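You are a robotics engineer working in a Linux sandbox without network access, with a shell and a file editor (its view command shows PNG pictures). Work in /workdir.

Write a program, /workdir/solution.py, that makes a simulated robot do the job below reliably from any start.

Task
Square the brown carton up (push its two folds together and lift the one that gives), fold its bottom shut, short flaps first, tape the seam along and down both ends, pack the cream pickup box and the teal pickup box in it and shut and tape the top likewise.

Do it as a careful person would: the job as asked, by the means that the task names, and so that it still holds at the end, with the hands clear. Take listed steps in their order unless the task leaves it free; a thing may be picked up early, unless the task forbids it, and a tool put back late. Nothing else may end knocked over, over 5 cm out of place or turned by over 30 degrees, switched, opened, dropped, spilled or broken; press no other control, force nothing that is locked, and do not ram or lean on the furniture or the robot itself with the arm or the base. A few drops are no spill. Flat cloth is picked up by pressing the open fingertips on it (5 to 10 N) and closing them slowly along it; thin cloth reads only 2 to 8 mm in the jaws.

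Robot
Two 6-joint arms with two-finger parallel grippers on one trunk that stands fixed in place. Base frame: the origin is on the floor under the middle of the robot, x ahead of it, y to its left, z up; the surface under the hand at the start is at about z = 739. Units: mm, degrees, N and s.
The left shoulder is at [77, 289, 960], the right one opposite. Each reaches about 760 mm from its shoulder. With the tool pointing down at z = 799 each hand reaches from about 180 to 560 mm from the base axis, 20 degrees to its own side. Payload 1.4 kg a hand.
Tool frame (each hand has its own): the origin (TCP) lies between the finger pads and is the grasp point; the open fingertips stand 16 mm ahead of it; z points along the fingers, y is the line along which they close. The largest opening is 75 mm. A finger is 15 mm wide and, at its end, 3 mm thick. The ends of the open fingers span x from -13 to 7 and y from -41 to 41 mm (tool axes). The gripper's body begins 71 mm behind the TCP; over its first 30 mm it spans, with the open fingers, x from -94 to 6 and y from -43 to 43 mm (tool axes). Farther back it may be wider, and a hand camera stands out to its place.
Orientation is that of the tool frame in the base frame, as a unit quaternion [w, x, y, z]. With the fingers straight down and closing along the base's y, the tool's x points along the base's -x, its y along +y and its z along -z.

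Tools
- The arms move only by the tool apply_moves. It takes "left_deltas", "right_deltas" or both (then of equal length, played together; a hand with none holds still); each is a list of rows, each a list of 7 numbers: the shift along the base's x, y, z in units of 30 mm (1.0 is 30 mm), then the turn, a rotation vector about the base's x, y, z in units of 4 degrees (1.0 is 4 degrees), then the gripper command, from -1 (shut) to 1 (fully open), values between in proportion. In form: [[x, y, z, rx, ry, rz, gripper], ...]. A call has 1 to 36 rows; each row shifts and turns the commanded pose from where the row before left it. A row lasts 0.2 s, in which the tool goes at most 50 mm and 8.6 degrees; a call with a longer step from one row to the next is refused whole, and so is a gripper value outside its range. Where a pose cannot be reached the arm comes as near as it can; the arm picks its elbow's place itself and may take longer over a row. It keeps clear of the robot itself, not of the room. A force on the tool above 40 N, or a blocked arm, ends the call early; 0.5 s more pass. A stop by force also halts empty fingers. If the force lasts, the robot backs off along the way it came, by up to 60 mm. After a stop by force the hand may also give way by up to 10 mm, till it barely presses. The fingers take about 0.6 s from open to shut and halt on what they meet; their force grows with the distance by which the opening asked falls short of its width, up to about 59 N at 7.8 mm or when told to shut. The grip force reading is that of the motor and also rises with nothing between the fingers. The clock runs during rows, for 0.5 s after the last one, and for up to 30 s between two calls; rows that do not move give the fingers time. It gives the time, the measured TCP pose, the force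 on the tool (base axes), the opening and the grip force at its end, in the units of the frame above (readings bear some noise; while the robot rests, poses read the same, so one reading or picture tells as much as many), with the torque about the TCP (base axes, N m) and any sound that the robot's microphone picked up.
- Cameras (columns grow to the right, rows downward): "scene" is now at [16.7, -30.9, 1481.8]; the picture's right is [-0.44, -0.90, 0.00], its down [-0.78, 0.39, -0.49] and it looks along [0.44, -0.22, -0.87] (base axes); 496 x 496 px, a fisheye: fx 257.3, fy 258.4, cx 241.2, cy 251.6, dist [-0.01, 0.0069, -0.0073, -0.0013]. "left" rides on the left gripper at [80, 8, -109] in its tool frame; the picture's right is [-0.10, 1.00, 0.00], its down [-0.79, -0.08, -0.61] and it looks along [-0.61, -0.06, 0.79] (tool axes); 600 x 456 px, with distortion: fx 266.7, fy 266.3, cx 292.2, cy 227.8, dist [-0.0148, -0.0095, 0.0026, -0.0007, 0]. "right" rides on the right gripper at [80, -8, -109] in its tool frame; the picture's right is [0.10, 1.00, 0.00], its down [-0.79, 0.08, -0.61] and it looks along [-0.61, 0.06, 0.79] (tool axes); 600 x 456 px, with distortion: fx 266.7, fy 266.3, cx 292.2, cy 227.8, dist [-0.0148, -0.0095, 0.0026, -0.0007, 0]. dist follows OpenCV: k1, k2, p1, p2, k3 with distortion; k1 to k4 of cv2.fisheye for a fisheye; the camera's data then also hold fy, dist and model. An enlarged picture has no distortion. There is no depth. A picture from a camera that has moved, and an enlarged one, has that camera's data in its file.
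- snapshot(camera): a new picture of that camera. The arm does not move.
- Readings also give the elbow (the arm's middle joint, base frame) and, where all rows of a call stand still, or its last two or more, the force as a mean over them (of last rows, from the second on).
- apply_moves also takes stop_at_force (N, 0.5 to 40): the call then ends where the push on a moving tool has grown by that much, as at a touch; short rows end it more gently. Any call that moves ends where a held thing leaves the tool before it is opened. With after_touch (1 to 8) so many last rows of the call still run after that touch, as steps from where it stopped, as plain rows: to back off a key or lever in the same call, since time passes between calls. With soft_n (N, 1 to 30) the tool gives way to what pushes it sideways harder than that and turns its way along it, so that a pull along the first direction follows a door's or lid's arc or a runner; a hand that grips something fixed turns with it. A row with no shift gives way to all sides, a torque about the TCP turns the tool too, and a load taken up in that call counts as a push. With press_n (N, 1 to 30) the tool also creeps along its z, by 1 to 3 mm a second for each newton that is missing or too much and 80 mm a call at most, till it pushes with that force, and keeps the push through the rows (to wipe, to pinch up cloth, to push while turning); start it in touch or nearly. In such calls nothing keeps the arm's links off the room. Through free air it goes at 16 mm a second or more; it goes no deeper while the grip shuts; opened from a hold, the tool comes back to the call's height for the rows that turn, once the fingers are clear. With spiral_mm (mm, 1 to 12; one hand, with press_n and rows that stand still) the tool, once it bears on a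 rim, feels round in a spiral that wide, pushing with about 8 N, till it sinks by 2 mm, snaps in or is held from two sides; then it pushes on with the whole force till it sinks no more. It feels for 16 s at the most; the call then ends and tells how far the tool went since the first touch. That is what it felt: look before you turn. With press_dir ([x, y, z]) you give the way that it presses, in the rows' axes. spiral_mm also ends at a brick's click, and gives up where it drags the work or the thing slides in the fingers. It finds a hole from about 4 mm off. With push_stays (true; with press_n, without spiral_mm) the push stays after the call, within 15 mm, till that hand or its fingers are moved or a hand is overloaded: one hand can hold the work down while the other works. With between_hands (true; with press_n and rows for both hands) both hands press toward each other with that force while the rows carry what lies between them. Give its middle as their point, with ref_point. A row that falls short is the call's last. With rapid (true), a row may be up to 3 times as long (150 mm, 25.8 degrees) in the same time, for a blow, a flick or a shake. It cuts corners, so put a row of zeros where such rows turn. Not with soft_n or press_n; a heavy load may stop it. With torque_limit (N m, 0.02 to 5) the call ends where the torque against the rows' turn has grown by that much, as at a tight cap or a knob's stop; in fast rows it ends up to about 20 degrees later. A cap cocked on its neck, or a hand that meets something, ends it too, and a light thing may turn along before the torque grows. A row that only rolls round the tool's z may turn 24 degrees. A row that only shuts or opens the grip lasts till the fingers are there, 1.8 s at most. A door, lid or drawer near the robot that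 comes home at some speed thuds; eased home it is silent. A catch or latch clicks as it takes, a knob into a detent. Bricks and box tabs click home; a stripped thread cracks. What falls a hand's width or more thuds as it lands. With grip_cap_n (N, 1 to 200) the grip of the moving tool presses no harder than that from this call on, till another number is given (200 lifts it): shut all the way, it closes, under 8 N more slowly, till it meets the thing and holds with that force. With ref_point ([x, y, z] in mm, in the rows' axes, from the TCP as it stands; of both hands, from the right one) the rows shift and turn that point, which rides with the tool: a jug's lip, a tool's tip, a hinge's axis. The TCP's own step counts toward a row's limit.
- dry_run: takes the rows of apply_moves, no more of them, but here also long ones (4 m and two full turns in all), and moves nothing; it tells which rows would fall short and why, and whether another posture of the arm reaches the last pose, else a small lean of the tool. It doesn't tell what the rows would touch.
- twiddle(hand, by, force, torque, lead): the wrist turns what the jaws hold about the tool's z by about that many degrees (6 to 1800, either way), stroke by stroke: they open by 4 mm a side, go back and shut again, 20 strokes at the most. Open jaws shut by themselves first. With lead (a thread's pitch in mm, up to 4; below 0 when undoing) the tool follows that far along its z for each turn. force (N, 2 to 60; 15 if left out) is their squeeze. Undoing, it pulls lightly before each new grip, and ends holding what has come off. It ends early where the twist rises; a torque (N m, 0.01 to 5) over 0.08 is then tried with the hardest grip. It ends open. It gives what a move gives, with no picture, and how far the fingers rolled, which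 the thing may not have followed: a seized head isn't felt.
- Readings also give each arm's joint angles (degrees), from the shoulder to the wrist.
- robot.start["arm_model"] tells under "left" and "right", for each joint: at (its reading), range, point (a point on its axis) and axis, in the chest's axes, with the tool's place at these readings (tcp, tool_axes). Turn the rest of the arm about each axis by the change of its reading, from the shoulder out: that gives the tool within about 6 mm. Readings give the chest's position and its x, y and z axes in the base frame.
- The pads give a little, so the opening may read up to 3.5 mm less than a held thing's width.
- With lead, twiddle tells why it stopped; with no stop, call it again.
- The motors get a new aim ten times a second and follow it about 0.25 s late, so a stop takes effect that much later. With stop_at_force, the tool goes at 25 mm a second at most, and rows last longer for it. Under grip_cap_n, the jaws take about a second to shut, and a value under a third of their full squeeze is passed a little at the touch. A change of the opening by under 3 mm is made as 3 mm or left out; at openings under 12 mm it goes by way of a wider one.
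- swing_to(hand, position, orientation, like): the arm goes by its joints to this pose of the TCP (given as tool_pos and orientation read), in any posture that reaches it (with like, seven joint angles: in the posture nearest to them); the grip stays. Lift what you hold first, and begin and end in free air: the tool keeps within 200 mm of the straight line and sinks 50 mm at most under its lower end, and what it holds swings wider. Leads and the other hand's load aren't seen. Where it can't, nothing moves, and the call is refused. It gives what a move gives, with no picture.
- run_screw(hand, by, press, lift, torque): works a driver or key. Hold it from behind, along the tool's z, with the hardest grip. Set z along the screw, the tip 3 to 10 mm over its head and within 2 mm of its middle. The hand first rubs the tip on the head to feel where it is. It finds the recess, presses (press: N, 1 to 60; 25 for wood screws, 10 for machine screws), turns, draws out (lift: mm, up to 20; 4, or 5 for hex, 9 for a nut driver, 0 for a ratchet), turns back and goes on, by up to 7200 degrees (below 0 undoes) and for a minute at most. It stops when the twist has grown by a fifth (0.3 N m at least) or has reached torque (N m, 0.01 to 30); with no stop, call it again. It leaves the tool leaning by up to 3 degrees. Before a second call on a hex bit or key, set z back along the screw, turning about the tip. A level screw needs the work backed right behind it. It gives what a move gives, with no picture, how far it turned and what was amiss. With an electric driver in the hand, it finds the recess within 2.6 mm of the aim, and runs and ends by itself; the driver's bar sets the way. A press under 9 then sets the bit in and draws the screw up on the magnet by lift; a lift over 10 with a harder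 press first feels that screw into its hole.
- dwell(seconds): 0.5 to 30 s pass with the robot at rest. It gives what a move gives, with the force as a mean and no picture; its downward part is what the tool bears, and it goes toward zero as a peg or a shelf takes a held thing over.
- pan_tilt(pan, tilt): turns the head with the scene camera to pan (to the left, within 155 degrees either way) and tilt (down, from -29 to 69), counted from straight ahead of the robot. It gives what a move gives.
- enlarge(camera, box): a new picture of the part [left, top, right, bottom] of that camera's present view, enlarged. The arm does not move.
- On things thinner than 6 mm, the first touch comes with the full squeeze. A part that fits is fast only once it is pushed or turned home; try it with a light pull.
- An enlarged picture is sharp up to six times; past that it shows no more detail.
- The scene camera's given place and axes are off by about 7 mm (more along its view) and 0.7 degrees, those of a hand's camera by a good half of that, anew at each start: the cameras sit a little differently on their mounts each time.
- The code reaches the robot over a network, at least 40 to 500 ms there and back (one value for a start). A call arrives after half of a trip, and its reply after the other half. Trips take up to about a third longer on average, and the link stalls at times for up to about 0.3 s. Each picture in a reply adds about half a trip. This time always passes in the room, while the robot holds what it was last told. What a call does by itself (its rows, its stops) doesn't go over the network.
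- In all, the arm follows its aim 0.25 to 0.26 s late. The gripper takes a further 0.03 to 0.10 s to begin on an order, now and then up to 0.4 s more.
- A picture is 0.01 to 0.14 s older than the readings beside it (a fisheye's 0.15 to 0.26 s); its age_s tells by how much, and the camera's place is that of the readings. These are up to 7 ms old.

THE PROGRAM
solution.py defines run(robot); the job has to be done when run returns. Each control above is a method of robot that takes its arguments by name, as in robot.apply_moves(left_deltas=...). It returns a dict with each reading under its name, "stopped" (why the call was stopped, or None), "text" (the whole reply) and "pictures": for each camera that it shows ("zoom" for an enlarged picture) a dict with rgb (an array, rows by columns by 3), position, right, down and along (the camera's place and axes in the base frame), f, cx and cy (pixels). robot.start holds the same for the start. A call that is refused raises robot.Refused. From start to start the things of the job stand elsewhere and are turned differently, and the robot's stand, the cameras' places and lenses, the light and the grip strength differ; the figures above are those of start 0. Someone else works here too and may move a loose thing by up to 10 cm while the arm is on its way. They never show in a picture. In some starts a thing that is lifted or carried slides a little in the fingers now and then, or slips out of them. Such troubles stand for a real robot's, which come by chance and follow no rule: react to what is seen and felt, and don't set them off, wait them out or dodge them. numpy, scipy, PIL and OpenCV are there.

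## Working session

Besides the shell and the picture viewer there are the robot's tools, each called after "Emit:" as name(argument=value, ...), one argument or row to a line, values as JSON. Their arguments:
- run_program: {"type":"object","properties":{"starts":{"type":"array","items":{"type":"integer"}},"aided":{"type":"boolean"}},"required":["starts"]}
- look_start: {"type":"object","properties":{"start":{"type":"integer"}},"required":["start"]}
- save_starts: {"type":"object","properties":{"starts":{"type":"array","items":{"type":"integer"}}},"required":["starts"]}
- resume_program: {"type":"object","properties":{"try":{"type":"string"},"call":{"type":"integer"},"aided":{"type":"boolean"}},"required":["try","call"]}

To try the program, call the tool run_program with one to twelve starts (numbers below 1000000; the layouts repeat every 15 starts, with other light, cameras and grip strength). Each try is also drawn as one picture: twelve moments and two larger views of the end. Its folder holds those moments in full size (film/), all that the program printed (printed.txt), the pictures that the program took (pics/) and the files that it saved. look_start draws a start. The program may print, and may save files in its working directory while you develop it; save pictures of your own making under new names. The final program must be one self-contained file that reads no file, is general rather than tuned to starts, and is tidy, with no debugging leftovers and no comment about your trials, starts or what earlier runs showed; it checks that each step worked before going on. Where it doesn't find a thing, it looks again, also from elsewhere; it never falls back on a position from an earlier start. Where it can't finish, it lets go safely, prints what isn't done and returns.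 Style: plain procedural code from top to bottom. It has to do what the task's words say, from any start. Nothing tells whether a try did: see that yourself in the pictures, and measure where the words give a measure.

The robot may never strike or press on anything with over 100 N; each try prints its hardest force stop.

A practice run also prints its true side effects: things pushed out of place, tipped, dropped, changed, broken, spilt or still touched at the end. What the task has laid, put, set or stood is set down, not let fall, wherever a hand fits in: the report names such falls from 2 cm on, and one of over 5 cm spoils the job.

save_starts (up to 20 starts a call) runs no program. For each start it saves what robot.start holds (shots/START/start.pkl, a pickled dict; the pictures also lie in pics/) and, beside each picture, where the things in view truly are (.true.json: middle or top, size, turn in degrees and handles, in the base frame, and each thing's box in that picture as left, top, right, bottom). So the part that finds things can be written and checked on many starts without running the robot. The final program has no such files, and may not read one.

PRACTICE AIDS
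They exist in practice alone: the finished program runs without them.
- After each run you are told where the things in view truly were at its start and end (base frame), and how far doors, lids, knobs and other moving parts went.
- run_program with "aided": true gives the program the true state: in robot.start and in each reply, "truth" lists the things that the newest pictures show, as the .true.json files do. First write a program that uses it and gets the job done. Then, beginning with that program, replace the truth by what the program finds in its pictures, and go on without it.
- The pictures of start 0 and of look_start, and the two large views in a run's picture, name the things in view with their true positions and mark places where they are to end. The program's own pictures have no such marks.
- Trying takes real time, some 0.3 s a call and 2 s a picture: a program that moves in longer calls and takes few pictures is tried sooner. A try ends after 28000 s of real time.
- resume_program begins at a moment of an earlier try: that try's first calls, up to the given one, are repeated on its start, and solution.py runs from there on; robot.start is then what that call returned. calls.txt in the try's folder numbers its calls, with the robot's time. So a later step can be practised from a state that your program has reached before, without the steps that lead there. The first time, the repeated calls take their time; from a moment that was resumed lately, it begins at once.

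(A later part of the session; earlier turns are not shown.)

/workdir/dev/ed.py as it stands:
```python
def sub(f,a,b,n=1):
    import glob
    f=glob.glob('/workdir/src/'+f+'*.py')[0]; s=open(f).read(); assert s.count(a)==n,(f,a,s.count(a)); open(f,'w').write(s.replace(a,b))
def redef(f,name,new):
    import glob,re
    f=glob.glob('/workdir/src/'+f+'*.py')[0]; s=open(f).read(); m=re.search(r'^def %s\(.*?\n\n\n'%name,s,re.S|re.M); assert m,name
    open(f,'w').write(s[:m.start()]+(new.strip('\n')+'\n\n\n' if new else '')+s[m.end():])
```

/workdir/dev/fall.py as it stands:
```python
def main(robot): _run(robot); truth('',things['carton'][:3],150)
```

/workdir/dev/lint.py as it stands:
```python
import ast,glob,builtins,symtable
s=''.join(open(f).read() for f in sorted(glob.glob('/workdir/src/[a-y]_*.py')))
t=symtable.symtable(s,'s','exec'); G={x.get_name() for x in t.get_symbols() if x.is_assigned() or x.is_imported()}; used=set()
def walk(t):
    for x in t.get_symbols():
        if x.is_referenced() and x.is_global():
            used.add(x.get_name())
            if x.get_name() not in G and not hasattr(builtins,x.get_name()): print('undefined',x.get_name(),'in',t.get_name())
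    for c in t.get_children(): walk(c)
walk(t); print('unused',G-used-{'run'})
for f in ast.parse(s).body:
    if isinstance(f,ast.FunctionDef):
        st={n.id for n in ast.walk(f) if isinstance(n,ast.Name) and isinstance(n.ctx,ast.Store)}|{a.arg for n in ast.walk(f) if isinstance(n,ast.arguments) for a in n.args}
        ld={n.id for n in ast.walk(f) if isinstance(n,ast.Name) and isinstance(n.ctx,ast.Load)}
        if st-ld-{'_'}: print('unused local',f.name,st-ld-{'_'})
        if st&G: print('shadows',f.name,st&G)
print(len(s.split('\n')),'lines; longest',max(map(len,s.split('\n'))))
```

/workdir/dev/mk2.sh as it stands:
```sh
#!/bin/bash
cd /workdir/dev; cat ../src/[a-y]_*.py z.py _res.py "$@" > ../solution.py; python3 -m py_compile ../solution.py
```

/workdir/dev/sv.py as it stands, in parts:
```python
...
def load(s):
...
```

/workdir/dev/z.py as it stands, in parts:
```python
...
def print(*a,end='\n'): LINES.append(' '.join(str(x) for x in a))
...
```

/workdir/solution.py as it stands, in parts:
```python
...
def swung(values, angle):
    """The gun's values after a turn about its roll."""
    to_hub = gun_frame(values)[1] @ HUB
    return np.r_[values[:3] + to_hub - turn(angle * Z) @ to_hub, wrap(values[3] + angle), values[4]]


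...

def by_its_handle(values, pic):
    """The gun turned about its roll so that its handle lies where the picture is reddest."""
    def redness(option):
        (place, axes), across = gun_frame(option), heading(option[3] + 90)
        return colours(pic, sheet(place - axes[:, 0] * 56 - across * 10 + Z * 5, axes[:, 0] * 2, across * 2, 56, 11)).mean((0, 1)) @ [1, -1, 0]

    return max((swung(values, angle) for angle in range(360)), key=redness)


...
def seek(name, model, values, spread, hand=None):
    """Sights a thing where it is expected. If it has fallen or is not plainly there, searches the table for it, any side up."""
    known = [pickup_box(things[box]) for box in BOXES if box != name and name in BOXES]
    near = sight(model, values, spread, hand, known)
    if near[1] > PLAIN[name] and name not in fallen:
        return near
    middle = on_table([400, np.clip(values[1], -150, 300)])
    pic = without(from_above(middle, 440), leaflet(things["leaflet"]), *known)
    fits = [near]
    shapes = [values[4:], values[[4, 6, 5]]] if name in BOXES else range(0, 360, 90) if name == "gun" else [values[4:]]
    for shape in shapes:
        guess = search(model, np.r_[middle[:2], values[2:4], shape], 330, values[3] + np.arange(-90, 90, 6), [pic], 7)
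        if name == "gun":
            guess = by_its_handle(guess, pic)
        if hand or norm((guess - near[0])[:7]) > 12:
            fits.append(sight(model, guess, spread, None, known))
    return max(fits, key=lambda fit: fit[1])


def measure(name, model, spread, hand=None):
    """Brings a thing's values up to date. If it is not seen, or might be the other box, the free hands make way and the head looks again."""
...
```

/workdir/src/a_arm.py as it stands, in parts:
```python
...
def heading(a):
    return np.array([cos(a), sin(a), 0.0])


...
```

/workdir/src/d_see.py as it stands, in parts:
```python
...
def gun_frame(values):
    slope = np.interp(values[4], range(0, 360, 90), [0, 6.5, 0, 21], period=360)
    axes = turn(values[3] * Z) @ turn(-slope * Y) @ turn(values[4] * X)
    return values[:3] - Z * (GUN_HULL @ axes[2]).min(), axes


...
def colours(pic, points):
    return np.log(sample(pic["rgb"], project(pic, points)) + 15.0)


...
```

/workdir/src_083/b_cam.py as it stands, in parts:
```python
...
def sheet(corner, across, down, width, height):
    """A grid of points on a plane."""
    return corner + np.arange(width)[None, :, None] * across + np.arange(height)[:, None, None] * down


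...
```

View /workdir/runs/089_start14/film.png

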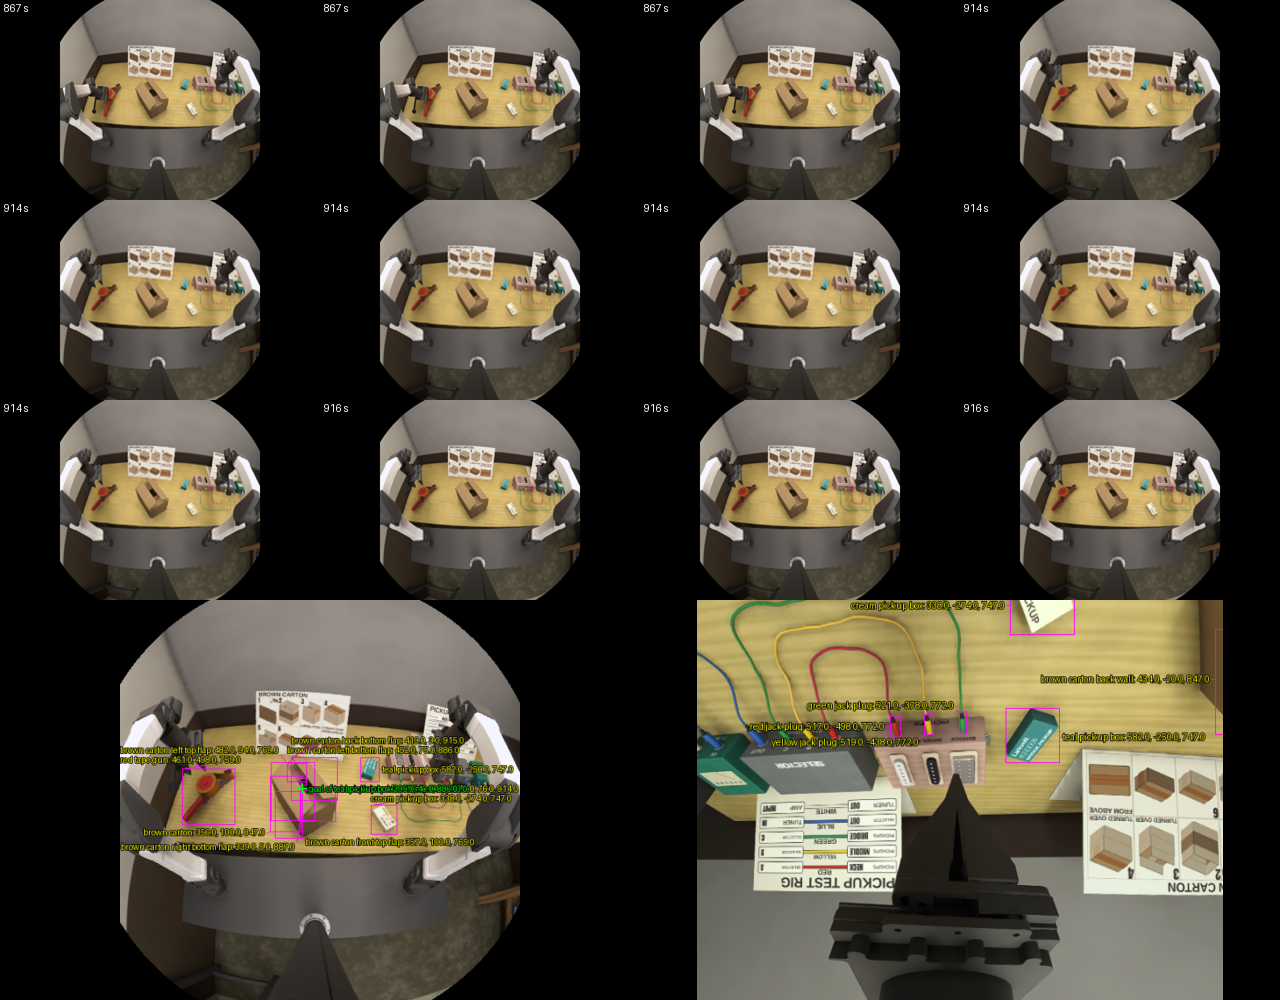

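```bash
cd /workdir/dev; cat off2.py; cat > q12.py <<'EOF'
exec(open('off2.py').read())
import glob
def redness(option,pic):
    (place, axes), across = gun_frame(option), heading(option[3] + 90)
    return colours(pic, sheet(place - axes[:, 0] * 56 - across * 10 + Z * 5, axes[:, 0] * 2, across * 2, 56, 11)).mean((0, 1)) @ [1, -1, 0]
for r in sorted(glob.glob('../runs/08[19]_*')+glob.glob('../runs/07[34]_*')):
    try: P=pickle.load(open(r+'/pics.pkl','rb'))
    except Exception as e: continue
    out=[];c=[]
    for p in P:
        if 'fit' in p and p['fit'][0]=='lying_gun':
            v=p['fit'][1]; v=np.r_[v,0][:5]
            out.append(redness(v,p))
        if 'fit' in p and p['fit'][0]=='standing_carton':
            v=p['fit'][1]; c.append(max(redness(np.r_[v[:3],a,0],p) for a in (0,45,90,135)))
    print(r[8:],np.round(out,2)[:14],'carton max %.2f'%max(c or [0]))
EOF
python3 q12.py
```

```text
import pickle,sys,glob,json,time
for f in sorted(glob.glob('/workdir/src/[a-y]_*.py')): exec(open(f).read())
np.set_printoptions(precision=1,suppress=True,linewidth=200)
class _R: start=pickle.load(open('/workdir/shots/7/start.pkl','rb'))
set_up(_R)
exec(open('/workdir/dev/vz.py').read())
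073_start0 [0.6 0.5] carton max 0.27
073_start1 [1.  0.9 1.2 1.2 1.1 0.9 1. ] carton max 0.51
073_start2 [0.8 0.6 0.9] carton max 0.31
073_start3 [0.8 0.8] carton max 0.33
074_start4 [1.  0.7 0.6 0.9 0.9 0.9 0.9] carton max 0.51
074_start5 [0.9 0.6 0.5 0.8 0.8 0.8 0.8 0.8 0.8 0.8 0.5 0.6] carton max 0.41
074_start6 [0.2 0.2 0.2 0.2 0.2 0.2 0.1 0.2 0.2 0.2 0.2 0.2 0.2 0.2] carton max 0.00
074_start7 [0.9 0.9 0.9 0.9 0.9 0.9 0.9 0.9 0.9] carton max 0.49
074_start8 [0.9 0.7 0.6 0.9 0.9 0.9 0.9 0.9 0.9 0.9 0.9 0.9 0.6 0.7] carton max 0.44
074_start9 [1.1 0.7 0.8 1.  1.  0.8 0.5 0.8 0.5 0.8 1.  1.  0.8 1.1] carton max 0.53
081_start0 [0.9 0.6 0.5 0.8 0.8 0.8 0.8 0.8 0.8 0.8 0.8 0.5 0.6] carton max 0.42
081_start10 [0.8 0.6 0.5 0.8 0.8 0.8 0.  0.2 0.8 0.8 0.7 0.8 0.8 0.7] carton max 0.37
081_start11 [0.9 0.7 0.7 0.9 0.9 0.9 0.4 0.9 0.9 0.9 0.9 0.9 0.9 0.7] carton max 0.39
081_start13 [1.  0.9 0.9 1.  1.  1.  0.9 1. ] carton max 0.41
081_start14 [1.  0.7 0.7 1.  1.  1.  0.1 0.2 0.9 1.  1.  0.1 0.2 0.9] carton max 0.24
081_start2 [0.9 0.8 0.7 0.9 0.9 0.9 0.1 0.2 0.9 0.9 0.9 0.1 0.4 0.9] carton max 0.48
081_start3 [1.  0.8 0.8 1.  1.  1.  0.8 0.8 0.8 0.8 0.9 0.8] carton max 0.00
081_start6 [1.  0.7 0.7 0.9 0.9 0.9 0.2] carton max 0.00
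089_start14 [0.8 1.  0.2 0.9 0.1 0.7 0.7 1. ] carton max 0.00
```

```bash
cd /workdir/dev; cat > _e.py <<'EOF'
from ed import *
redef('d','by_its_handle','''def redness(values, pic):
    """How red the picture is where the gun's handle should lie."""
    (place, axes), across = gun_frame(values), heading(values[3] + 90)
    handle = sheet(place - axes[:, 0] * 56 - across * 10 + Z * 5, axes[:, 0] * 2, across * 2, 56, 11)
    return colours(pic, handle).mean((0, 1)) @ [1, -1, 0]


def by_its_handle(values, pic):
    """The gun turned about its roll so that its handle lies where the picture is reddest."""
    return max((swung(values, angle) for angle in range(360)), key=lambda option: redness(option, pic))
''')
sub('d','''    return max(fits, key=lambda fit: fit[1])


def measure''','''    return max(fits, key=lambda fit: fit[1] * (min(0.6, redness(fit[0], fit[2])) if name == "gun" else 1))


def measure''')
EOF
python3 _e.py; python3 lint.py; cd ..; cat src/[a-y]_*.py > solution.py; python3 -m py_compile solution.py; cp -r src src_090
```

```text
unused set()
1846 lines; longest 166
```

```bash
cd /workdir/dev; echo "" > _res.py; ./mk2.sh fall.py; cat dg.py
```

```text
import sys,re,glob
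for r in sys.argv[1:]:
  for d in sorted(glob.glob('/workdir/runs/%s'%(r if 'start' in r else r+'_*')),key=lambda d:int(d.split('start')[1])):
    o=[]; low=9
    for l in open(d+'/lines.txt'):
        l=l.strip()
        if l.startswith('>'):
            w=l.split(); n=w[2]
            if n in('see_gun','put_gun_down','seam_taped','take_gun','turn_over','put_gun_back'): continue
            o.append({'carry':'mv','part_layers':'part','overbend':'ob','raise_near_end':'up','bend_short_flaps':'SHORT','trap_short_flap':'trap','crease_long_flaps':'long','hold_shut':'hold','carry_by_end_walls':'c','carry_by_flaps':'cf','put_in':'in'}.get(n,n)+(':'+w[3] if len(w)>3 else '')+'@'+w[1][1:])
        elif 'heard' in l: o.append(''.join({'rip':'r','snap':'S'}.get(x,'<'+x+'>') for x in l.split('heard: ')[1].split(', ')))
        elif l.startswith('tape'): v=[int(x) for x in re.findall(r'-?\d+',l)]; o.append('T%d'%min(v) if min(v)>5 else 'T'+str(v).replace(' ',''))
        elif l.startswith('gun'): v=[float(x) for x in re.findall(r'-?[\d.]+',l)]; o+=[l] if max(map(abs,v))>7 else []
        elif l.startswith('!!! reach') and ('back_out' in l or "'park'" in l or "('move', " in l): pass
        elif l.startswith('!!'): o.append('\n   '+re.sub(r'\(1 is at the shoulder\)|\(the readings are.*|; the commanded.*|array|\(row \d+: |the arm |the |\.0? ',' ',l).replace('  ',' ')[:105]+' |')
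        elif l.startswith(('Stopped','Trace','FAILED')) or 'Error' in l: o.append(l[:70])
    print(d.split('/')[-1],*o)
```

Emit:
run_program(
  starts=[2,3,6,12,13,14],
  aided=true,
)

```text
start 2: the program ran to its end; ended at 941 s after 484 calls; force stops 0; side effects: none; picture: runs/090_start2/film.png
truly, at the start (base frame, mm): brown carton middle [443.0, 168.0, 743.0], turned -96.0 degrees; cream pickup box middle [421.0, -252.0, 760.0], turned -9.0 degrees; brown carton inside top [404.0, 172.0, 815.0], turned -96.0 degrees; teal pickup box middle [476.0, -116.0, 760.0], turned 0.0 degrees; red jack plug middle [631.0, -499.0, 784.0], turned -85.0 degrees; yellow jack plug middle [626.0, -439.0, 784.0], turned -85.0 degrees; red tape gun middle [449.0, 524.0, 771.0], turned 9.0 degrees; green jack plug middle [621.0, -380.0, 784.0], turned -85.0 degrees; brown carton left bottom flap middle [369.0, 206.0, 750.0], turned to 0.0 degrees (shut 90.0, open 0.0); brown carton front bottom flap middle [362.0, 176.0, 743.0], turned to 0.0 degrees (shut 90.0, open 0.0); brown carton left wall middle [446.0, 198.0, 750.0], turned to 2.0 degrees (shut 90.0, open 0.0)
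truly, at the end (base frame, mm): brown carton middle [427.0, 0.0, 789.0], turned -149.0 degrees; red tape gun middle [445.0, 527.0, 771.0], turned 8.0 degrees; brown carton back top flap middle [372.0, 93.0, 835.0], turned to 90.4 degrees (shut 90.0, open 0.0); brown carton back wall middle [354.0, 123.0, 789.0], turned to 89.4 degrees (shut 90.0, open 0.0); brown carton left top flap middle [447.0, 96.0, 831.0], turned to 90.0 degrees (shut 90.0, open 0.0); green jack plug middle [621.0, -380.0, 784.0], turned -85.0 degrees; yellow jack plug middle [626.0, -439.0, 784.0], turned -85.0 degrees; brown carton left wall middle [478.0, 114.0, 789.0], turned to 90.6 degrees (shut 90.0, open 0.0); red jack plug middle [631.0, -499.0, 784.0], turned -85.0 degrees; brown carton front top flap middle [408.0, 30.0, 835.0], turned to 90.0 degrees (shut 90.0, open 0.0); brown carton right top flap middle [334.0, 27.0, 829.0], turned to 93.7 degrees (shut 90.0, open 0.0); brown carton right wall middle [303.0, 9.0, 789.0], turned to 90.6 degrees (shut 90.0, open 0.0); brown carton right bottom flap middle [334.0, 27.0, 747.0], turned to 89.9 degrees (shut 90.0, open 0.0)
truly, parts that move: brown carton left bottom flap turns from 90 (shut) to 0 (open) degrees: 0 at the start, 0 to 167.9 on the way, 89.7 at the end; brown carton front bottom flap turns from 90 (shut) to 0 (open) degrees: 0 at the start, 0 to 90.6 on the way, 90 at the end; brown carton left wall turns from 90 (shut) to 0 (open) degrees: 2 at the start, 2 to 135 on the way, 90.6 at the end; brown carton left top flap turns from 90 (shut) to 0 (open) degrees: 0 at the start, -2.1 to 129.3 on the way, 90 at the end; brown carton front top flap turns from 90 (shut) to 0 (open) degrees: 0 at the start, -0.4 to 90.1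 on the way, 90 at the end; brown carton back bottom flap turns from 90 (shut) to 0 (open) degrees: 0 at the start, -1.6 to 90.2 on the way, 90 at the end; brown carton back wall turns from 90 (shut) to 0 (open) degrees: 178 at the start, 45 to 178 on the way, 89.4 at the end; brown carton right bottom flap turns from 90 (shut) to 0 (open) degrees: -0 at the start, -0 to 168.3 on the way, 89.9 at the end
['The carton is packed, and its bottom and top are shut and taped.']

start 3: the program ran to its end; ended at 1288 s after 539 calls; force stops 2, the hardest at 40 N; side effects: none; picture: runs/090_start3/film.png
truly, at the start (base frame, mm): cream pickup box middle [492.0, -196.0, 754.0], turned 138.0 degrees; brown carton inside top [461.0, 150.0, 811.0], turned -139.0 degrees; teal pickup box middle [496.0, -328.0, 754.0], turned -53.0 degrees; brown carton back bottom flap middle [328.0, 90.0, 748.0], turned to 0.0 degrees (shut 90.0, open 0.0); brown carton back wall middle [381.0, 29.0, 748.0], turned to 178.0 degrees (shut 90.0, open 0.0); brown carton front bottom flap middle [433.0, 182.0, 739.0], turned to 0.0 degrees (shut 90.0, open 0.0); brown carton left bottom flap middle [459.0, 199.0, 745.0], turned to 0.0 degrees (shut 90.0, open 0.0); brown carton back top flap middle [435.0, -33.0, 748.0], turned to 0.0 degrees (shut 90.0, open 0.0); brown carton right top flap middle [409.0, -49.0, 741.0], turned to -0.0 degrees (shut 90.0, open 0.0); brown carton left wall middle [510.0, 140.0, 745.0], turned to 2.0 degrees (shut 90.0, open 0.0); yellow jack plug middle [564.0, -523.0, 779.0], turned -84.0 degrees; green jack plug middle [558.0, -463.0, 779.0], turned -84.0 degrees; red jack plug middle [570.0, -582.0, 779.0], turned -84.0 degrees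; brown carton front top flap middle [540.0, 59.0, 739.0], turned to 0.0 degrees (shut 90.0, open 0.0); brown carton left top flap middle [560.0, 82.0, 745.0], turned to 0.0 degrees (shut 90.0, open 0.0); red tape gun middle [347.0, 443.0, 766.0], turned -17.0 degrees
truly, at the end (base frame, mm): brown carton middle [419.0, -1.0, 785.0], turned -152.0 degrees; red tape gun middle [345.0, 436.0, 766.0], turned -16.0 degrees; green jack plug middle [558.0, -463.0, 779.0], turned -84.0 degrees; brown carton back top flap middle [370.0, 95.0, 830.0], turned to 90.4 degrees (shut 90.0, open 0.0); brown carton back wall middle [354.0, 127.0, 785.0], turned to 89.6 degrees (shut 90.0, open 0.0); brown carton left top flap middle [445.0, 94.0, 826.0], turned to 90.0 degrees (shut 90.0, open 0.0); yellow jack plug middle [564.0, -523.0, 779.0], turned -84.0 degrees; brown carton left wall middle [477.0, 110.0, 785.0], turned to 90.4 degrees (shut 90.0, open 0.0); red jack plug middle [570.0, -582.0, 779.0], turned -84.0 degrees; brown carton front top flap middle [403.0, 31.0, 831.0], turned to 89.6 degrees (shut 90.0, open 0.0); brown carton right top flap middle [328.0, 32.0, 823.0], turned to 95.2 degrees (shut 90.0, open 0.0); brown carton back bottom flap middle [370.0, 95.0, 739.0], turned to 90.0 degrees (shut 90.0, open 0.0); brown carton right wall middle [296.0, 16.0, 785.0], turned to 90.4 degrees (shut 90.0, open 0.0); brown carton right bottom flap middle [328.0, 32.0, 743.0], turned to 89.7 degrees (shut 90.0, open 0.0)
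truly, parts that move: brown carton back bottom flap turns from 90 (shut) to 0 (open) degrees: 0 at the start, -1.2 to 90 on the way, 90 at the end; brown carton back wall turns from 90 (shut) to 0 (open) degrees: 178 at the start, 45 to 178 on the way, 89.6 at the end; brown carton front bottom flap turns from 90 (shut) to 0 (open) degrees: 0 at the start, 0 to 90.7 on the way, 90 at the end; brown carton left bottom flap turns from 90 (shut) to 0 (open) degrees: 0 at the start, 0 to 168.5 on the way, 89.7 at the end; brown carton back top flap turns from 90 (shut) to 0 (open) degrees: 0 at the start, -0.5 to 90.4 on the way, 90.4 at the end; brown carton right top flap turns from 90 (shut) to 0 (open) degrees: -0 at the start, -5.7 to 169.3 on the way, 95.2 at the end; brown carton left wall turns from 90 (shut) to 0 (open) degrees: 2 at the start, 2 to 135 on the way, 90.4 at the end; brown carton front top flap turns from 90 (shut) to 0 (open) degrees: 0 at the start, -3.5 to 90.3 on the way, 89.6 at the end
['The carton is packed, and its bottom and top are shut and taped.']

start 6: the program ran to its end; ended at 968 s after 445 calls; force stops 5, the hardest at 47 N; side effects: none; picture: runs/090_start6/film.png
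truly, at the start (base frame, mm): cream pickup box middle [389.0, -229.0, 766.0], turned -162.0 degrees; brown carton inside top [372.0, 163.0, 822.0], turned -76.0 degrees; teal pickup box middle [500.0, -225.0, 766.0], turned 55.0 degrees; brown carton left bottom flap middle [328.0, 184.0, 756.0], turned to 0.0 degrees (shut 90.0, open 0.0); brown carton front bottom flap middle [331.0, 153.0, 750.0], turned to 0.0 degrees (shut 90.0, open 0.0); brown carton left wall middle [403.0, 202.0, 756.0], turned to 2.0 degrees (shut 90.0, open 0.0); brown carton back bottom flap middle [364.0, 17.0, 759.0], turned to 0.0 degrees (shut 90.0, open 0.0); brown carton left top flap middle [478.0, 220.0, 756.0], turned to 0.0 degrees (shut 90.0, open 0.0); brown carton back wall middle [443.0, 37.0, 759.0], turned to 178.0 degrees (shut 90.0, open 0.0); brown carton right bottom flap middle [375.0, -11.0, 753.0], turned to -0.0 degrees (shut 90.0, open 0.0); brown carton front top flap middle [489.0, 192.0, 750.0], turned to 0.0 degrees (shut 90.0, open 0.0); brown carton right wall middle [450.0, 7.0, 753.0], turned to 2.0 degrees (shut 90.0, open 0.0); red jack plug middle [561.0, -473.0, 790.0], turned -88.0 degrees; yellow jack plug middle [558.0, -413.0, 790.0], turned -88.0 degrees; green jack plug middle [556.0, -353.0, 790.0], turned -88.0 degrees; brown carton back top flap middle [522.0, 56.0, 759.0], turned to 0.0 degrees (shut 90.0, open 0.0)
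truly, at the end (base frame, mm): brown carton middle [459.0, 2.0, 796.0], turned -87.0 degrees; cream pickup box middle [425.0, 21.0, 772.0], turned -85.0 degrees; teal pickup box middle [364.0, 5.0, 773.0], turned 99.0 degrees; red tape gun middle [401.0, 489.0, 777.0], turned -25.0 degrees; green jack plug middle [556.0, -353.0, 790.0], turned -88.0 degrees; brown carton left top flap middle [382.0, 101.0, 873.0], turned to 1.5 degrees (shut 90.0, open 0.0); brown carton right top flap middle [392.0, -101.0, 873.0], turned to 1.5 degrees (shut 90.0, open 0.0); yellow jack plug middle [558.0, -413.0, 790.0], turned -88.0 degrees; red jack plug middle [561.0, -473.0, 790.0], turned -88.0 degrees; brown carton left wall middle [382.0, 101.0, 796.0], turned to 91.4 degrees (shut 90.0, open 0.0); brown carton right wall middle [392.0, -102.0, 796.0], turned to 91.4 degrees (shut 90.0, open 0.0); brown carton back top flap middle [318.0, -2.0, 877.0], turned to 4.4 degrees (shut 90.0, open 0.0); brown carton front top flap middle [458.0, 2.0, 877.0], turned to 1.0 degrees (shut 90.0, open 0.0); brown carton left bottom flap middle [382.0, 66.0, 754.0], turned to 89.7 degrees (shut 90.0, open 0.0); brown carton right bottom flap middle [391.0, -66.0, 754.0], turned to 89.7 degrees (shut 90.0, open 0.0); brown carton back wall middle [315.0, -2.0, 796.0], turned to 88.6 degrees (shut 90.0, open 0.0)
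truly, parts that move: brown carton left bottom flap turns from 90 (shut) to 0 (open) degrees: 0 at the start, 0 to 168.7 on the way, 89.7 at the end; brown carton front bottom flap turns from 90 (shut) to 0 (open) degrees: 0 at the start, 0 to 90.6 on the way, 90 at the end; brown carton left wall turns from 90 (shut) to 0 (open) degrees: 2 at the start, 2 to 135 on the way, 91.4 at the end; brown carton back bottom flap turns from 90 (shut) to 0 (open) degrees: 0 at the start, -1.2 to 90 on the way, 90 at the end; brown carton left top flap turns from 90 (shut) to 0 (open) degrees: 0 at the start, -5 to 1.5 on the way, 1.5 at the end; brown carton back wall turns from 90 (shut) to 0 (open) degrees: 178 at the start, 45 to 178 on the way, 88.6 at the end; brown carton right bottom flap turns from 90 (shut) to 0 (open) degrees: -0 at the start, -0 to 167.9 on the way, 89.7 at the end; brown carton front top flap turns from 90 (shut) to 0 (open) degrees: 0 at the start, -1.6 to 3.6 on the way, 1 at the end
['Stopped, because the short flaps would not stay folded. Not done: shutting and taping its top; putting the tape gun back.']

start 12: the program ran to its end; ended at 828 s after 442 calls; force stops 1, the hardest at 40 N; side effects: tape gun is still touched; picture: runs/090_start12/film.png
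truly, at the start (base frame, mm): brown carton middle [443.0, 45.0, 736.0], turned -7.0 degrees; cream pickup box middle [455.0, -342.0, 752.0], turned -180.0 degrees; brown carton inside top [438.0, 6.0, 808.0], turned -7.0 degrees; teal pickup box middle [573.0, -234.0, 752.0], turned 100.0 degrees; brown carton left wall middle [413.0, 49.0, 743.0], turned to 2.0 degrees (shut 90.0, open 0.0); brown carton left top flap middle [423.0, 125.0, 743.0], turned to 0.0 degrees (shut 90.0, open 0.0); brown carton front top flap middle [453.0, 126.0, 736.0], turned to 0.0 degrees (shut 90.0, open 0.0); brown carton left bottom flap middle [404.0, -28.0, 743.0], turned to 0.0 degrees (shut 90.0, open 0.0); brown carton front bottom flap middle [433.0, -36.0, 736.0], turned to 0.0 degrees (shut 90.0, open 0.0); brown carton back wall middle [582.0, 28.0, 745.0], turned to 178.0 degrees (shut 90.0, open 0.0); brown carton back top flap middle [592.0, 108.0, 745.0], turned to 0.0 degrees (shut 90.0, open 0.0); brown carton back bottom flap middle [572.0, -53.0, 745.0], turned to 0.0 degrees (shut 90.0, open 0.0); red tape gun middle [519.0, 301.0, 764.0], turned -1.0 degrees; brown carton right bottom flap middle [602.0, -53.0, 739.0], turned to -0.0 degrees (shut 90.0, open 0.0); green jack plug middle [592.0, -498.0, 777.0], turned -92.0 degrees; yellow jack plug middle [590.0, -558.0, 777.0], turned -92.0 degrees
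truly, at the end (base frame, mm): brown carton middle [421.0, -4.0, 782.0], turned -148.0 degrees; cream pickup box middle [450.0, 49.0, 759.0], turned -148.0 degrees; red tape gun middle [342.0, 343.0, 1015.0], turned -168.0 degrees; brown carton back top flap middle [362.0, 95.0, 849.0], turned to 52.8 degrees (shut 90.0, open 0.0); brown carton left top flap middle [439.0, 93.0, 825.0], turned to 88.0 degrees (shut 90.0, open 0.0); brown carton back wall middle [347.0, 119.0, 782.0], turned to 88.7 degrees (shut 90.0, open 0.0); green jack plug middle [592.0, -498.0, 777.0], turned -92.0 degrees; brown carton left wall middle [470.0, 112.0, 782.0], turned to 91.3 degrees (shut 90.0, open 0.0); yellow jack plug middle [590.0, -558.0, 777.0], turned -92.0 degrees; brown carton front top flap middle [406.0, 19.0, 850.0], turned to 50.7 degrees (shut 90.0, open 0.0); brown carton left bottom flap middle [439.0, 93.0, 740.0], turned to 89.7 degrees (shut 90.0, open 0.0); brown carton right top flap middle [328.0, 21.0, 822.0], turned to 93.1 degrees (shut 90.0, open 0.0); red jack plug middle [588.0, -618.0, 777.0], turned -92.0 degrees; brown carton right wall middle [298.0, 3.0, 782.0], turned to 91.3 degrees (shut 90.0, open 0.0)
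truly, parts that move: brown carton left wall turns from 90 (shut) to 0 (open) degrees: 2 at the start, 2 to 135 on the way, 91.3 at the end; brown carton left top flap turns from 90 (shut) to 0 (open) degrees: 0 at the start, -1.5 to 130.7 on the way, 88 at the end; brown carton front top flap turns from 90 (shut) to 0 (open) degrees: 0 at the start, -1.7 to 86.6 on the way, 50.7 at the end; brown carton left bottom flap turns from 90 (shut) to 0 (open) degrees: 0 at the start, 0 to 168 on the way, 89.7 at the end; brown carton front bottom flap turns from 90 (shut) to 0 (open) degrees: 0 at the start, 0 to 90.6 on the way, 90 at the end; brown carton back wall turns from 90 (shut) to 0 (open) degrees: 178 at the start, 45 to 178 on the way, 88.7 at the end; brown carton back top flap turns from 90 (shut) to 0 (open) degrees: 0 at the start, -0.3 to 90.4 on the way, 52.8 at the end; brown carton back bottom flap turns from 90 (shut) to 0 (open) degrees: 0 at the start, -1.3 to 90.5 on the way, 90 at the end
['Stopped, because the gun was lost from sight. Not done: shutting and taping its top; putting the tape gun back.']

start 13: the program ran to its end; ended at 938 s after 463 calls; force stops 0; side effects: none; picture: runs/090_start13/film.png
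truly, at the start (base frame, mm): brown carton middle [457.0, 133.0, 735.0], turned -88.0 degrees; cream pickup box middle [262.0, -175.0, 751.0], turned 126.0 degrees; brown carton inside top [417.0, 132.0, 807.0], turned -88.0 degrees; teal pickup box middle [430.0, -233.0, 751.0], turned -36.0 degrees; red tape gun middle [407.0, 404.0, 762.0], turned -18.0 degrees; brown carton right bottom flap middle [384.0, -39.0, 737.0], turned to -0.0 degrees (shut 90.0, open 0.0); brown carton back bottom flap middle [380.0, -9.0, 744.0], turned to 0.0 degrees (shut 90.0, open 0.0); brown carton right wall middle [462.0, -37.0, 737.0], turned to 2.0 degrees (shut 90.0, open 0.0); brown carton back wall middle [461.0, -7.0, 744.0], turned to 178.0 degrees (shut 90.0, open 0.0); brown carton back top flap middle [542.0, -5.0, 744.0], turned to 0.0 degrees (shut 90.0, open 0.0); green jack plug middle [517.0, -456.0, 775.0], turned -88.0 degrees; brown carton front bottom flap middle [376.0, 131.0, 735.0], turned to 0.0 degrees (shut 90.0, open 0.0); yellow jack plug middle [519.0, -516.0, 775.0], turned -88.0 degrees; brown carton left bottom flap middle [379.0, 161.0, 741.0], turned to 0.0 degrees (shut 90.0, open 0.0); brown carton left wall middle [456.0, 163.0, 741.0], turned to 2.0 degrees (shut 90.0, open 0.0); brown carton front top flap middle [538.0, 135.0, 735.0], turned to 0.0 degrees (shut 90.0, open 0.0)
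truly, at the end (base frame, mm): brown carton middle [427.0, -1.0, 781.0], turned -149.0 degrees; red tape gun middle [405.0, 406.0, 762.0], turned -17.0 degrees; green jack plug middle [517.0, -456.0, 775.0], turned -88.0 degrees; yellow jack plug middle [519.0, -516.0, 775.0], turned -88.0 degrees; brown carton back top flap middle [372.0, 92.0, 826.0], turned to 90.4 degrees (shut 90.0, open 0.0); brown carton left top flap middle [446.0, 96.0, 822.0], turned to 90.0 degrees (shut 90.0, open 0.0); brown carton back wall middle [353.0, 123.0, 781.0], turned to 89.5 degrees (shut 90.0, open 0.0); red jack plug middle [521.0, -576.0, 775.0], turned -88.0 degrees; brown carton left wall middle [477.0, 114.0, 781.0], turned to 90.5 degrees (shut 90.0, open 0.0); brown carton front top flap middle [408.0, 30.0, 827.0], turned to 89.7 degrees (shut 90.0, open 0.0); brown carton right top flap middle [333.0, 26.0, 820.0], turned to 93.8 degrees (shut 90.0, open 0.0); brown carton back bottom flap middle [372.0, 92.0, 735.0], turned to 90.0 degrees (shut 90.0, open 0.0); brown carton right wall middle [303.0, 8.0, 781.0], turned to 90.5 degrees (shut 90.0, open 0.0)
truly, parts that move: brown carton right bottom flap turns from 90 (shut) to 0 (open) degrees: -0 at the start, -0 to 167.9 on the way, 89.9 at the end; brown carton back bottom flap turns from 90 (shut) to 0 (open) degrees: 0 at the start, -1.3 to 90.5 on the way, 90 at the end; brown carton right wall turns from 90 (shut) to 0 (open) degrees: 2 at the start, 2 to 135 on the way, 90.5 at the end; brown carton back wall turns from 90 (shut) to 0 (open) degrees: 178 at the start, 45 to 178 on the way, 89.5 at the end; brown carton back top flap turns from 90 (shut) to 0 (open) degrees: 0 at the start, 0 to 90.4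 on the way, 90.4 at the end; brown carton front bottom flap turns from 90 (shut) to 0 (open) degrees: 0 at the start, 0 to 90.6 on the way, 90 at the end; brown carton left bottom flap turns from 90 (shut) to 0 (open) degrees: 0 at the start, 0 to 168.5 on the way, 89.7 at the end; brown carton left wall turns from 90 (shut) to 0 (open) degrees: 2 at the start, 2 to 135 on the way, 90.5 at the end
['The carton is packed, and its bottom and top are shut and taped.']

start 14: the program ran to its end; ended at 907 s after 468 calls; force stops 0; side effects: none; picture: runs/090_start14/film.png
truly, at the start (base frame, mm): cream pickup box middle [401.0, -122.0, 747.0], turned 26.0 degrees; brown carton inside top [316.0, 193.0, 804.0], turned -104.0 degrees; teal pickup box middle [493.0, -18.0, 747.0], turned 155.0 degrees; brown carton right wall middle [312.0, 19.0, 734.0], turned to 2.0 degrees (shut 90.0, open 0.0); brown carton right top flap middle [387.0, -1.0, 734.0], turned to -0.0 degrees (shut 90.0, open 0.0); brown carton back wall middle [320.0, 48.0, 741.0], turned to 178.0 degrees (shut 90.0, open 0.0); brown carton back top flap middle [399.0, 28.0, 741.0], turned to 0.0 degrees (shut 90.0, open 0.0); brown carton right bottom flap middle [237.0, 38.0, 734.0], turned to -0.0 degrees (shut 90.0, open 0.0); brown carton back bottom flap middle [241.0, 68.0, 741.0], turned to 0.0 degrees (shut 90.0, open 0.0); brown carton left bottom flap middle [287.0, 232.0, 738.0], turned to 0.0 degrees (shut 90.0, open 0.0); brown carton left wall middle [362.0, 213.0, 738.0], turned to 2.0 degrees (shut 90.0, open 0.0); brown carton front bottom flap middle [276.0, 204.0, 732.0], turned to 0.0 degrees (shut 90.0, open 0.0); brown carton left top flap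 middle [437.0, 193.0, 738.0], turned to 0.0 degrees (shut 90.0, open 0.0); brown carton front top flap middle [433.0, 163.0, 732.0], turned to 0.0 degrees (shut 90.0, open 0.0); green jack plug middle [521.0, -378.0, 772.0], turned -92.0 degrees; red tape gun middle [469.0, 512.0, 759.0], turned -22.0 degrees
truly, at the end (base frame, mm): brown carton middle [426.0, -2.0, 778.0], turned -151.0 degrees; green jack plug middle [521.0, -378.0, 772.0], turned -92.0 degrees; yellow jack plug middle [519.0, -438.0, 772.0], turned -92.0 degrees; red jack plug middle [517.0, -498.0, 772.0], turned -92.0 degrees; red tape gun middle [466.0, 514.0, 759.0], turned -21.0 degrees; brown carton back top flap middle [370.0, 90.0, 823.0], turned to 90.5 degrees (shut 90.0, open 0.0); brown carton back wall middle [352.0, 122.0, 778.0], turned to 92.1 degrees (shut 90.0, open 0.0); brown carton left top flap middle [448.0, 91.0, 819.0], turned to 90.7 degrees (shut 90.0, open 0.0); brown carton left wall middle [478.0, 109.0, 778.0], turned to 87.9 degrees (shut 90.0, open 0.0); brown carton front top flap middle [409.0, 29.0, 823.0], turned to 90.1 degrees (shut 90.0, open 0.0); brown carton right top flap middle [330.0, 29.0, 817.0], turned to 93.4 degrees (shut 90.0, open 0.0); brown carton back bottom flap middle [370.0, 90.0, 732.0], turned to 90.0 degrees (shut 90.0, open 0.0); brown carton right wall middle [300.0, 11.0, 778.0], turned to 87.9 degrees (shut 90.0, open 0.0); brown carton right bottom flap middle [330.0, 29.0, 736.0], turned to 89.7 degrees (shut 90.0, open 0.0)
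truly, parts that move: brown carton right wall turns from 90 (shut) to 0 (open) degrees: 2 at the start, 2 to 90.6 on the way, 87.9 at the end; brown carton right top flap turns from 90 (shut) to 0 (open) degrees: -0 at the start, -9.8 to 169.6 on the way, 93.4 at the end; brown carton back wall turns from 90 (shut) to 0 (open) degrees: 178 at the start, 45 to 178 on the way, 92.1 at the end; brown carton back top flap turns from 90 (shut) to 0 (open) degrees: 0 at the start, 0 to 90.5 on the way, 90.5 at the end; brown carton right bottom flap turns from 90 (shut) to 0 (open) degrees: -0 at the start, -0 to 168.4 on the way, 89.7 at the end; brown carton back bottom flap turns from 90 (shut) to 0 (open) degrees: 0 at the start, -1.3 to 90.4 on the way, 90 at the end; brown carton left bottom flap turns from 90 (shut) to 0 (open) degrees: 0 at the start, 0 to 168.9 on the way, 89.7 at the end; brown carton left wall turns from 90 (shut) to 0 (open) degrees: 2 at the start, 2 to 135 on the way, 87.9 at the end
['The carton is packed, and its bottom and top are shut and taped.']
```

```bash
cd /workdir/dev; python3 dg.py 090
```

```text
090_start2 mv:gun@41 mv:cream@103 mv:teal@126 slide@173 part@198 ob@235 up@279 SHORT@305 c@330 long@351 hold@391 r r r rr rr rr r r r S <thud> 
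   !! t490 stopped in row 21 (left hand): held thing left tool  | 
   !!! back_out t490 an arm stopped in row 21 (left hand): held thing left th | T30 T21 c@508 c@538 c@560 in:cream@583 in:teal@622 settle_boxes@658 SHORT@680 c@705 long@726 trap@726 hold@786 
   !!! reach (-18, 'left', 0, ([ 24., 65., 21., 96., -15., -84.])) [('g', 1923), ('take_gun', 1582)] | 
   !!! reach (-7, 'left', 0, ([ 24., 60., 25., 95., -21., -69.])) [('take_gun', 1583), ('fly', 306)] | r r r r rr rr rr r r SrS 
   !!! reach (-18, 'left', 4, ([ 24., 65., 21., 96., -15., -84.])) [('put_gun_down', 1588), ('fly', 306)] | 
   !! t886 left hand : row 3 joint 4 at its end ; short by 14 mm and 2 degrees) | T27 T24 mv:gun@910
090_start3 mv:gun@60 mv:cream@131 slide@164 part@198 ob@243 up@297 SHORT@326 c@354 long@378 hold@426 
   !! t462 left hand : row 1 joint 6 at its end ; short by 20 mm and 2 degrees) | r r r rr rr Sr r S T[39,38,38,41,45,48,50,53,55,56,58,61,61,63,0,0] hold@557 
   !! t596 stopped in row 4 (left hand): force on tool passed its limit at 40 N  | 
   !!! back_out t596 an arm stopped in row 4 (left hand): force on tool p | T[39,39,38,40,45,48,50,53,55,57,58,60,61,62,0,0] hold@610 r r r rr rr r r r r S T37 T13 c@762 c@787 c@812 in:cream@839 in:teal@888 settle_boxes@930 
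   !!! back_out t933 carton has moved | SHORT@945 c@973 long@998 trap@998 hold@1070 
   !! t1102 stopped in row 4 (left hand): force on tool passed its limit at 40 N  | 
   !!! back_out t1102 an arm stopped in row 4 (left hand): force on tool p | T[0,17,35,2,-4,-4,-4,-31,-31,-36,-38,-11,-4,-4,-2,0] hold@1115 r r r r rr rr r r r rSr rS T33 T9 mv:gun@1261
090_start6 mv:gun@49 mv:cream@112 mv:teal@139 slide@166 part@193 ob@233 up@281 SHORT@309 c@335 long@357 hold@401 r r r r rr rr r r r S T42 T[27,37,0] hold@530 r r r r rr rr rr r r S T42 T30 c@659 c@681 c@704 in:cream@729 in:teal@768 settle_boxes@804 
   !!! back_out t807 carton has moved | SHORT@815 
   !! t829 stopped in row 13 (left hand): force on tool passed its limit at 46 N  | 
   !!! back_out t829 an arm stopped in row 13 (left hand): force on tool | SHORT@841 
   !! t855 stopped in row 12 (left hand): force on tool passed its limit at 45 N  | 
   !!! back_out t855 an arm stopped in row 12 (left hand): force on tool | SHORT@867 
   !! t881 stopped in row 12 (left hand): force on tool passed its limit at 44 N  | 
   !!! back_out t881 an arm stopped in row 12 (left hand): force on tool | SHORT@892 
   !! t906 stopped in row 12 (left hand): force on tool passed its limit at 47 N  | 
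   !!! back_out t906 an arm stopped in row 12 (left hand): force on tool | c@918 SHORT@938 
   !! t950 stopped in row 13 (left hand): force on tool passed its limit at 44 N  | 
   !!! back_out t950 an arm stopped in row 13 (left hand): force on tool | Stopped, because the short flaps would not stay folded. Not done: shut 
   !!! back_out t961 short flaps would not stay folded |
090_start12 mv:gun@41 slide@108 
   !! t126 stopped in row 10 (left hand): was blocked (hand on something outside)  | 
   !! t127 stopped in row 4 (left hand): was blocked (hand on something outside)  | 
   !! t128 stopped in row 5 (left hand): was blocked (hand on something outside)  | 
   !! t130 left hand : row 4  would meet other arm; short by 4 mm and 1 degrees) | 
   !! t131 left hand : row 1  would meet other arm; short by 5 mm and 1 degrees) | slide@133 part@159 ob@195 up@238 SHORT@264 c@289 long@309 hold@348 r r r r rr rr rr r r S T35 T11 c@467 c@487 c@509 in:cream@532 in:teal@571 
   !!! reach (0, 'right', 0, ([ 6., 69., 22., 88., -12., 83.])) [('g', 1923), ('put_in', 1731)] | settle_boxes@608 SHORT@632 c@656 long@677 trap@677 hold@736 
   !! t761 stopped in row 1 (left hand): force on tool passed its limit at 40 N  | 
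   !!! back_out t761 an arm stopped in row 1 (left hand): force on tool p | T[0,5,39,3,-3,-5,-8,-20,-26,-30,-33,-8,-6,-5,-4,-1] Stopped, because the gun was lost from sight. Not done: shutting and t 
   !!! back_out t827 gun was lost from sight |
090_start13 mv:gun@45 mv:teal@108 mv:cream@133 slide@160 part@186 ob@224 up@270 SHORT@297 c@323 long@344 hold@387 r r r rr rr rr r r S T41 T20 c@513 c@534 c@557 in:cream@581 in:teal@622 settle_boxes@658 SHORT@681 c@707 long@729 trap@729 hold@792 r Sr r r r rr rr rr r r SrS T36 T16 mv:gun@916
090_start14 mv:gun@41 mv:cream@102 mv:teal@127 slide@159 part@185 ob@221 up@265 SHORT@291 c@316 long@336 hold@377 r r rr rr r r r r S T34 T17 c@497 c@517 c@538 in:cream@561 in:teal@599 settle_boxes@634 
   !!! back_out t636 carton has moved | c@644 SHORT@662 c@685 long@706 trap@706 hold@765 r Sr r r r rr rr r r r rSr S T28 T21 mv:gun@885
```

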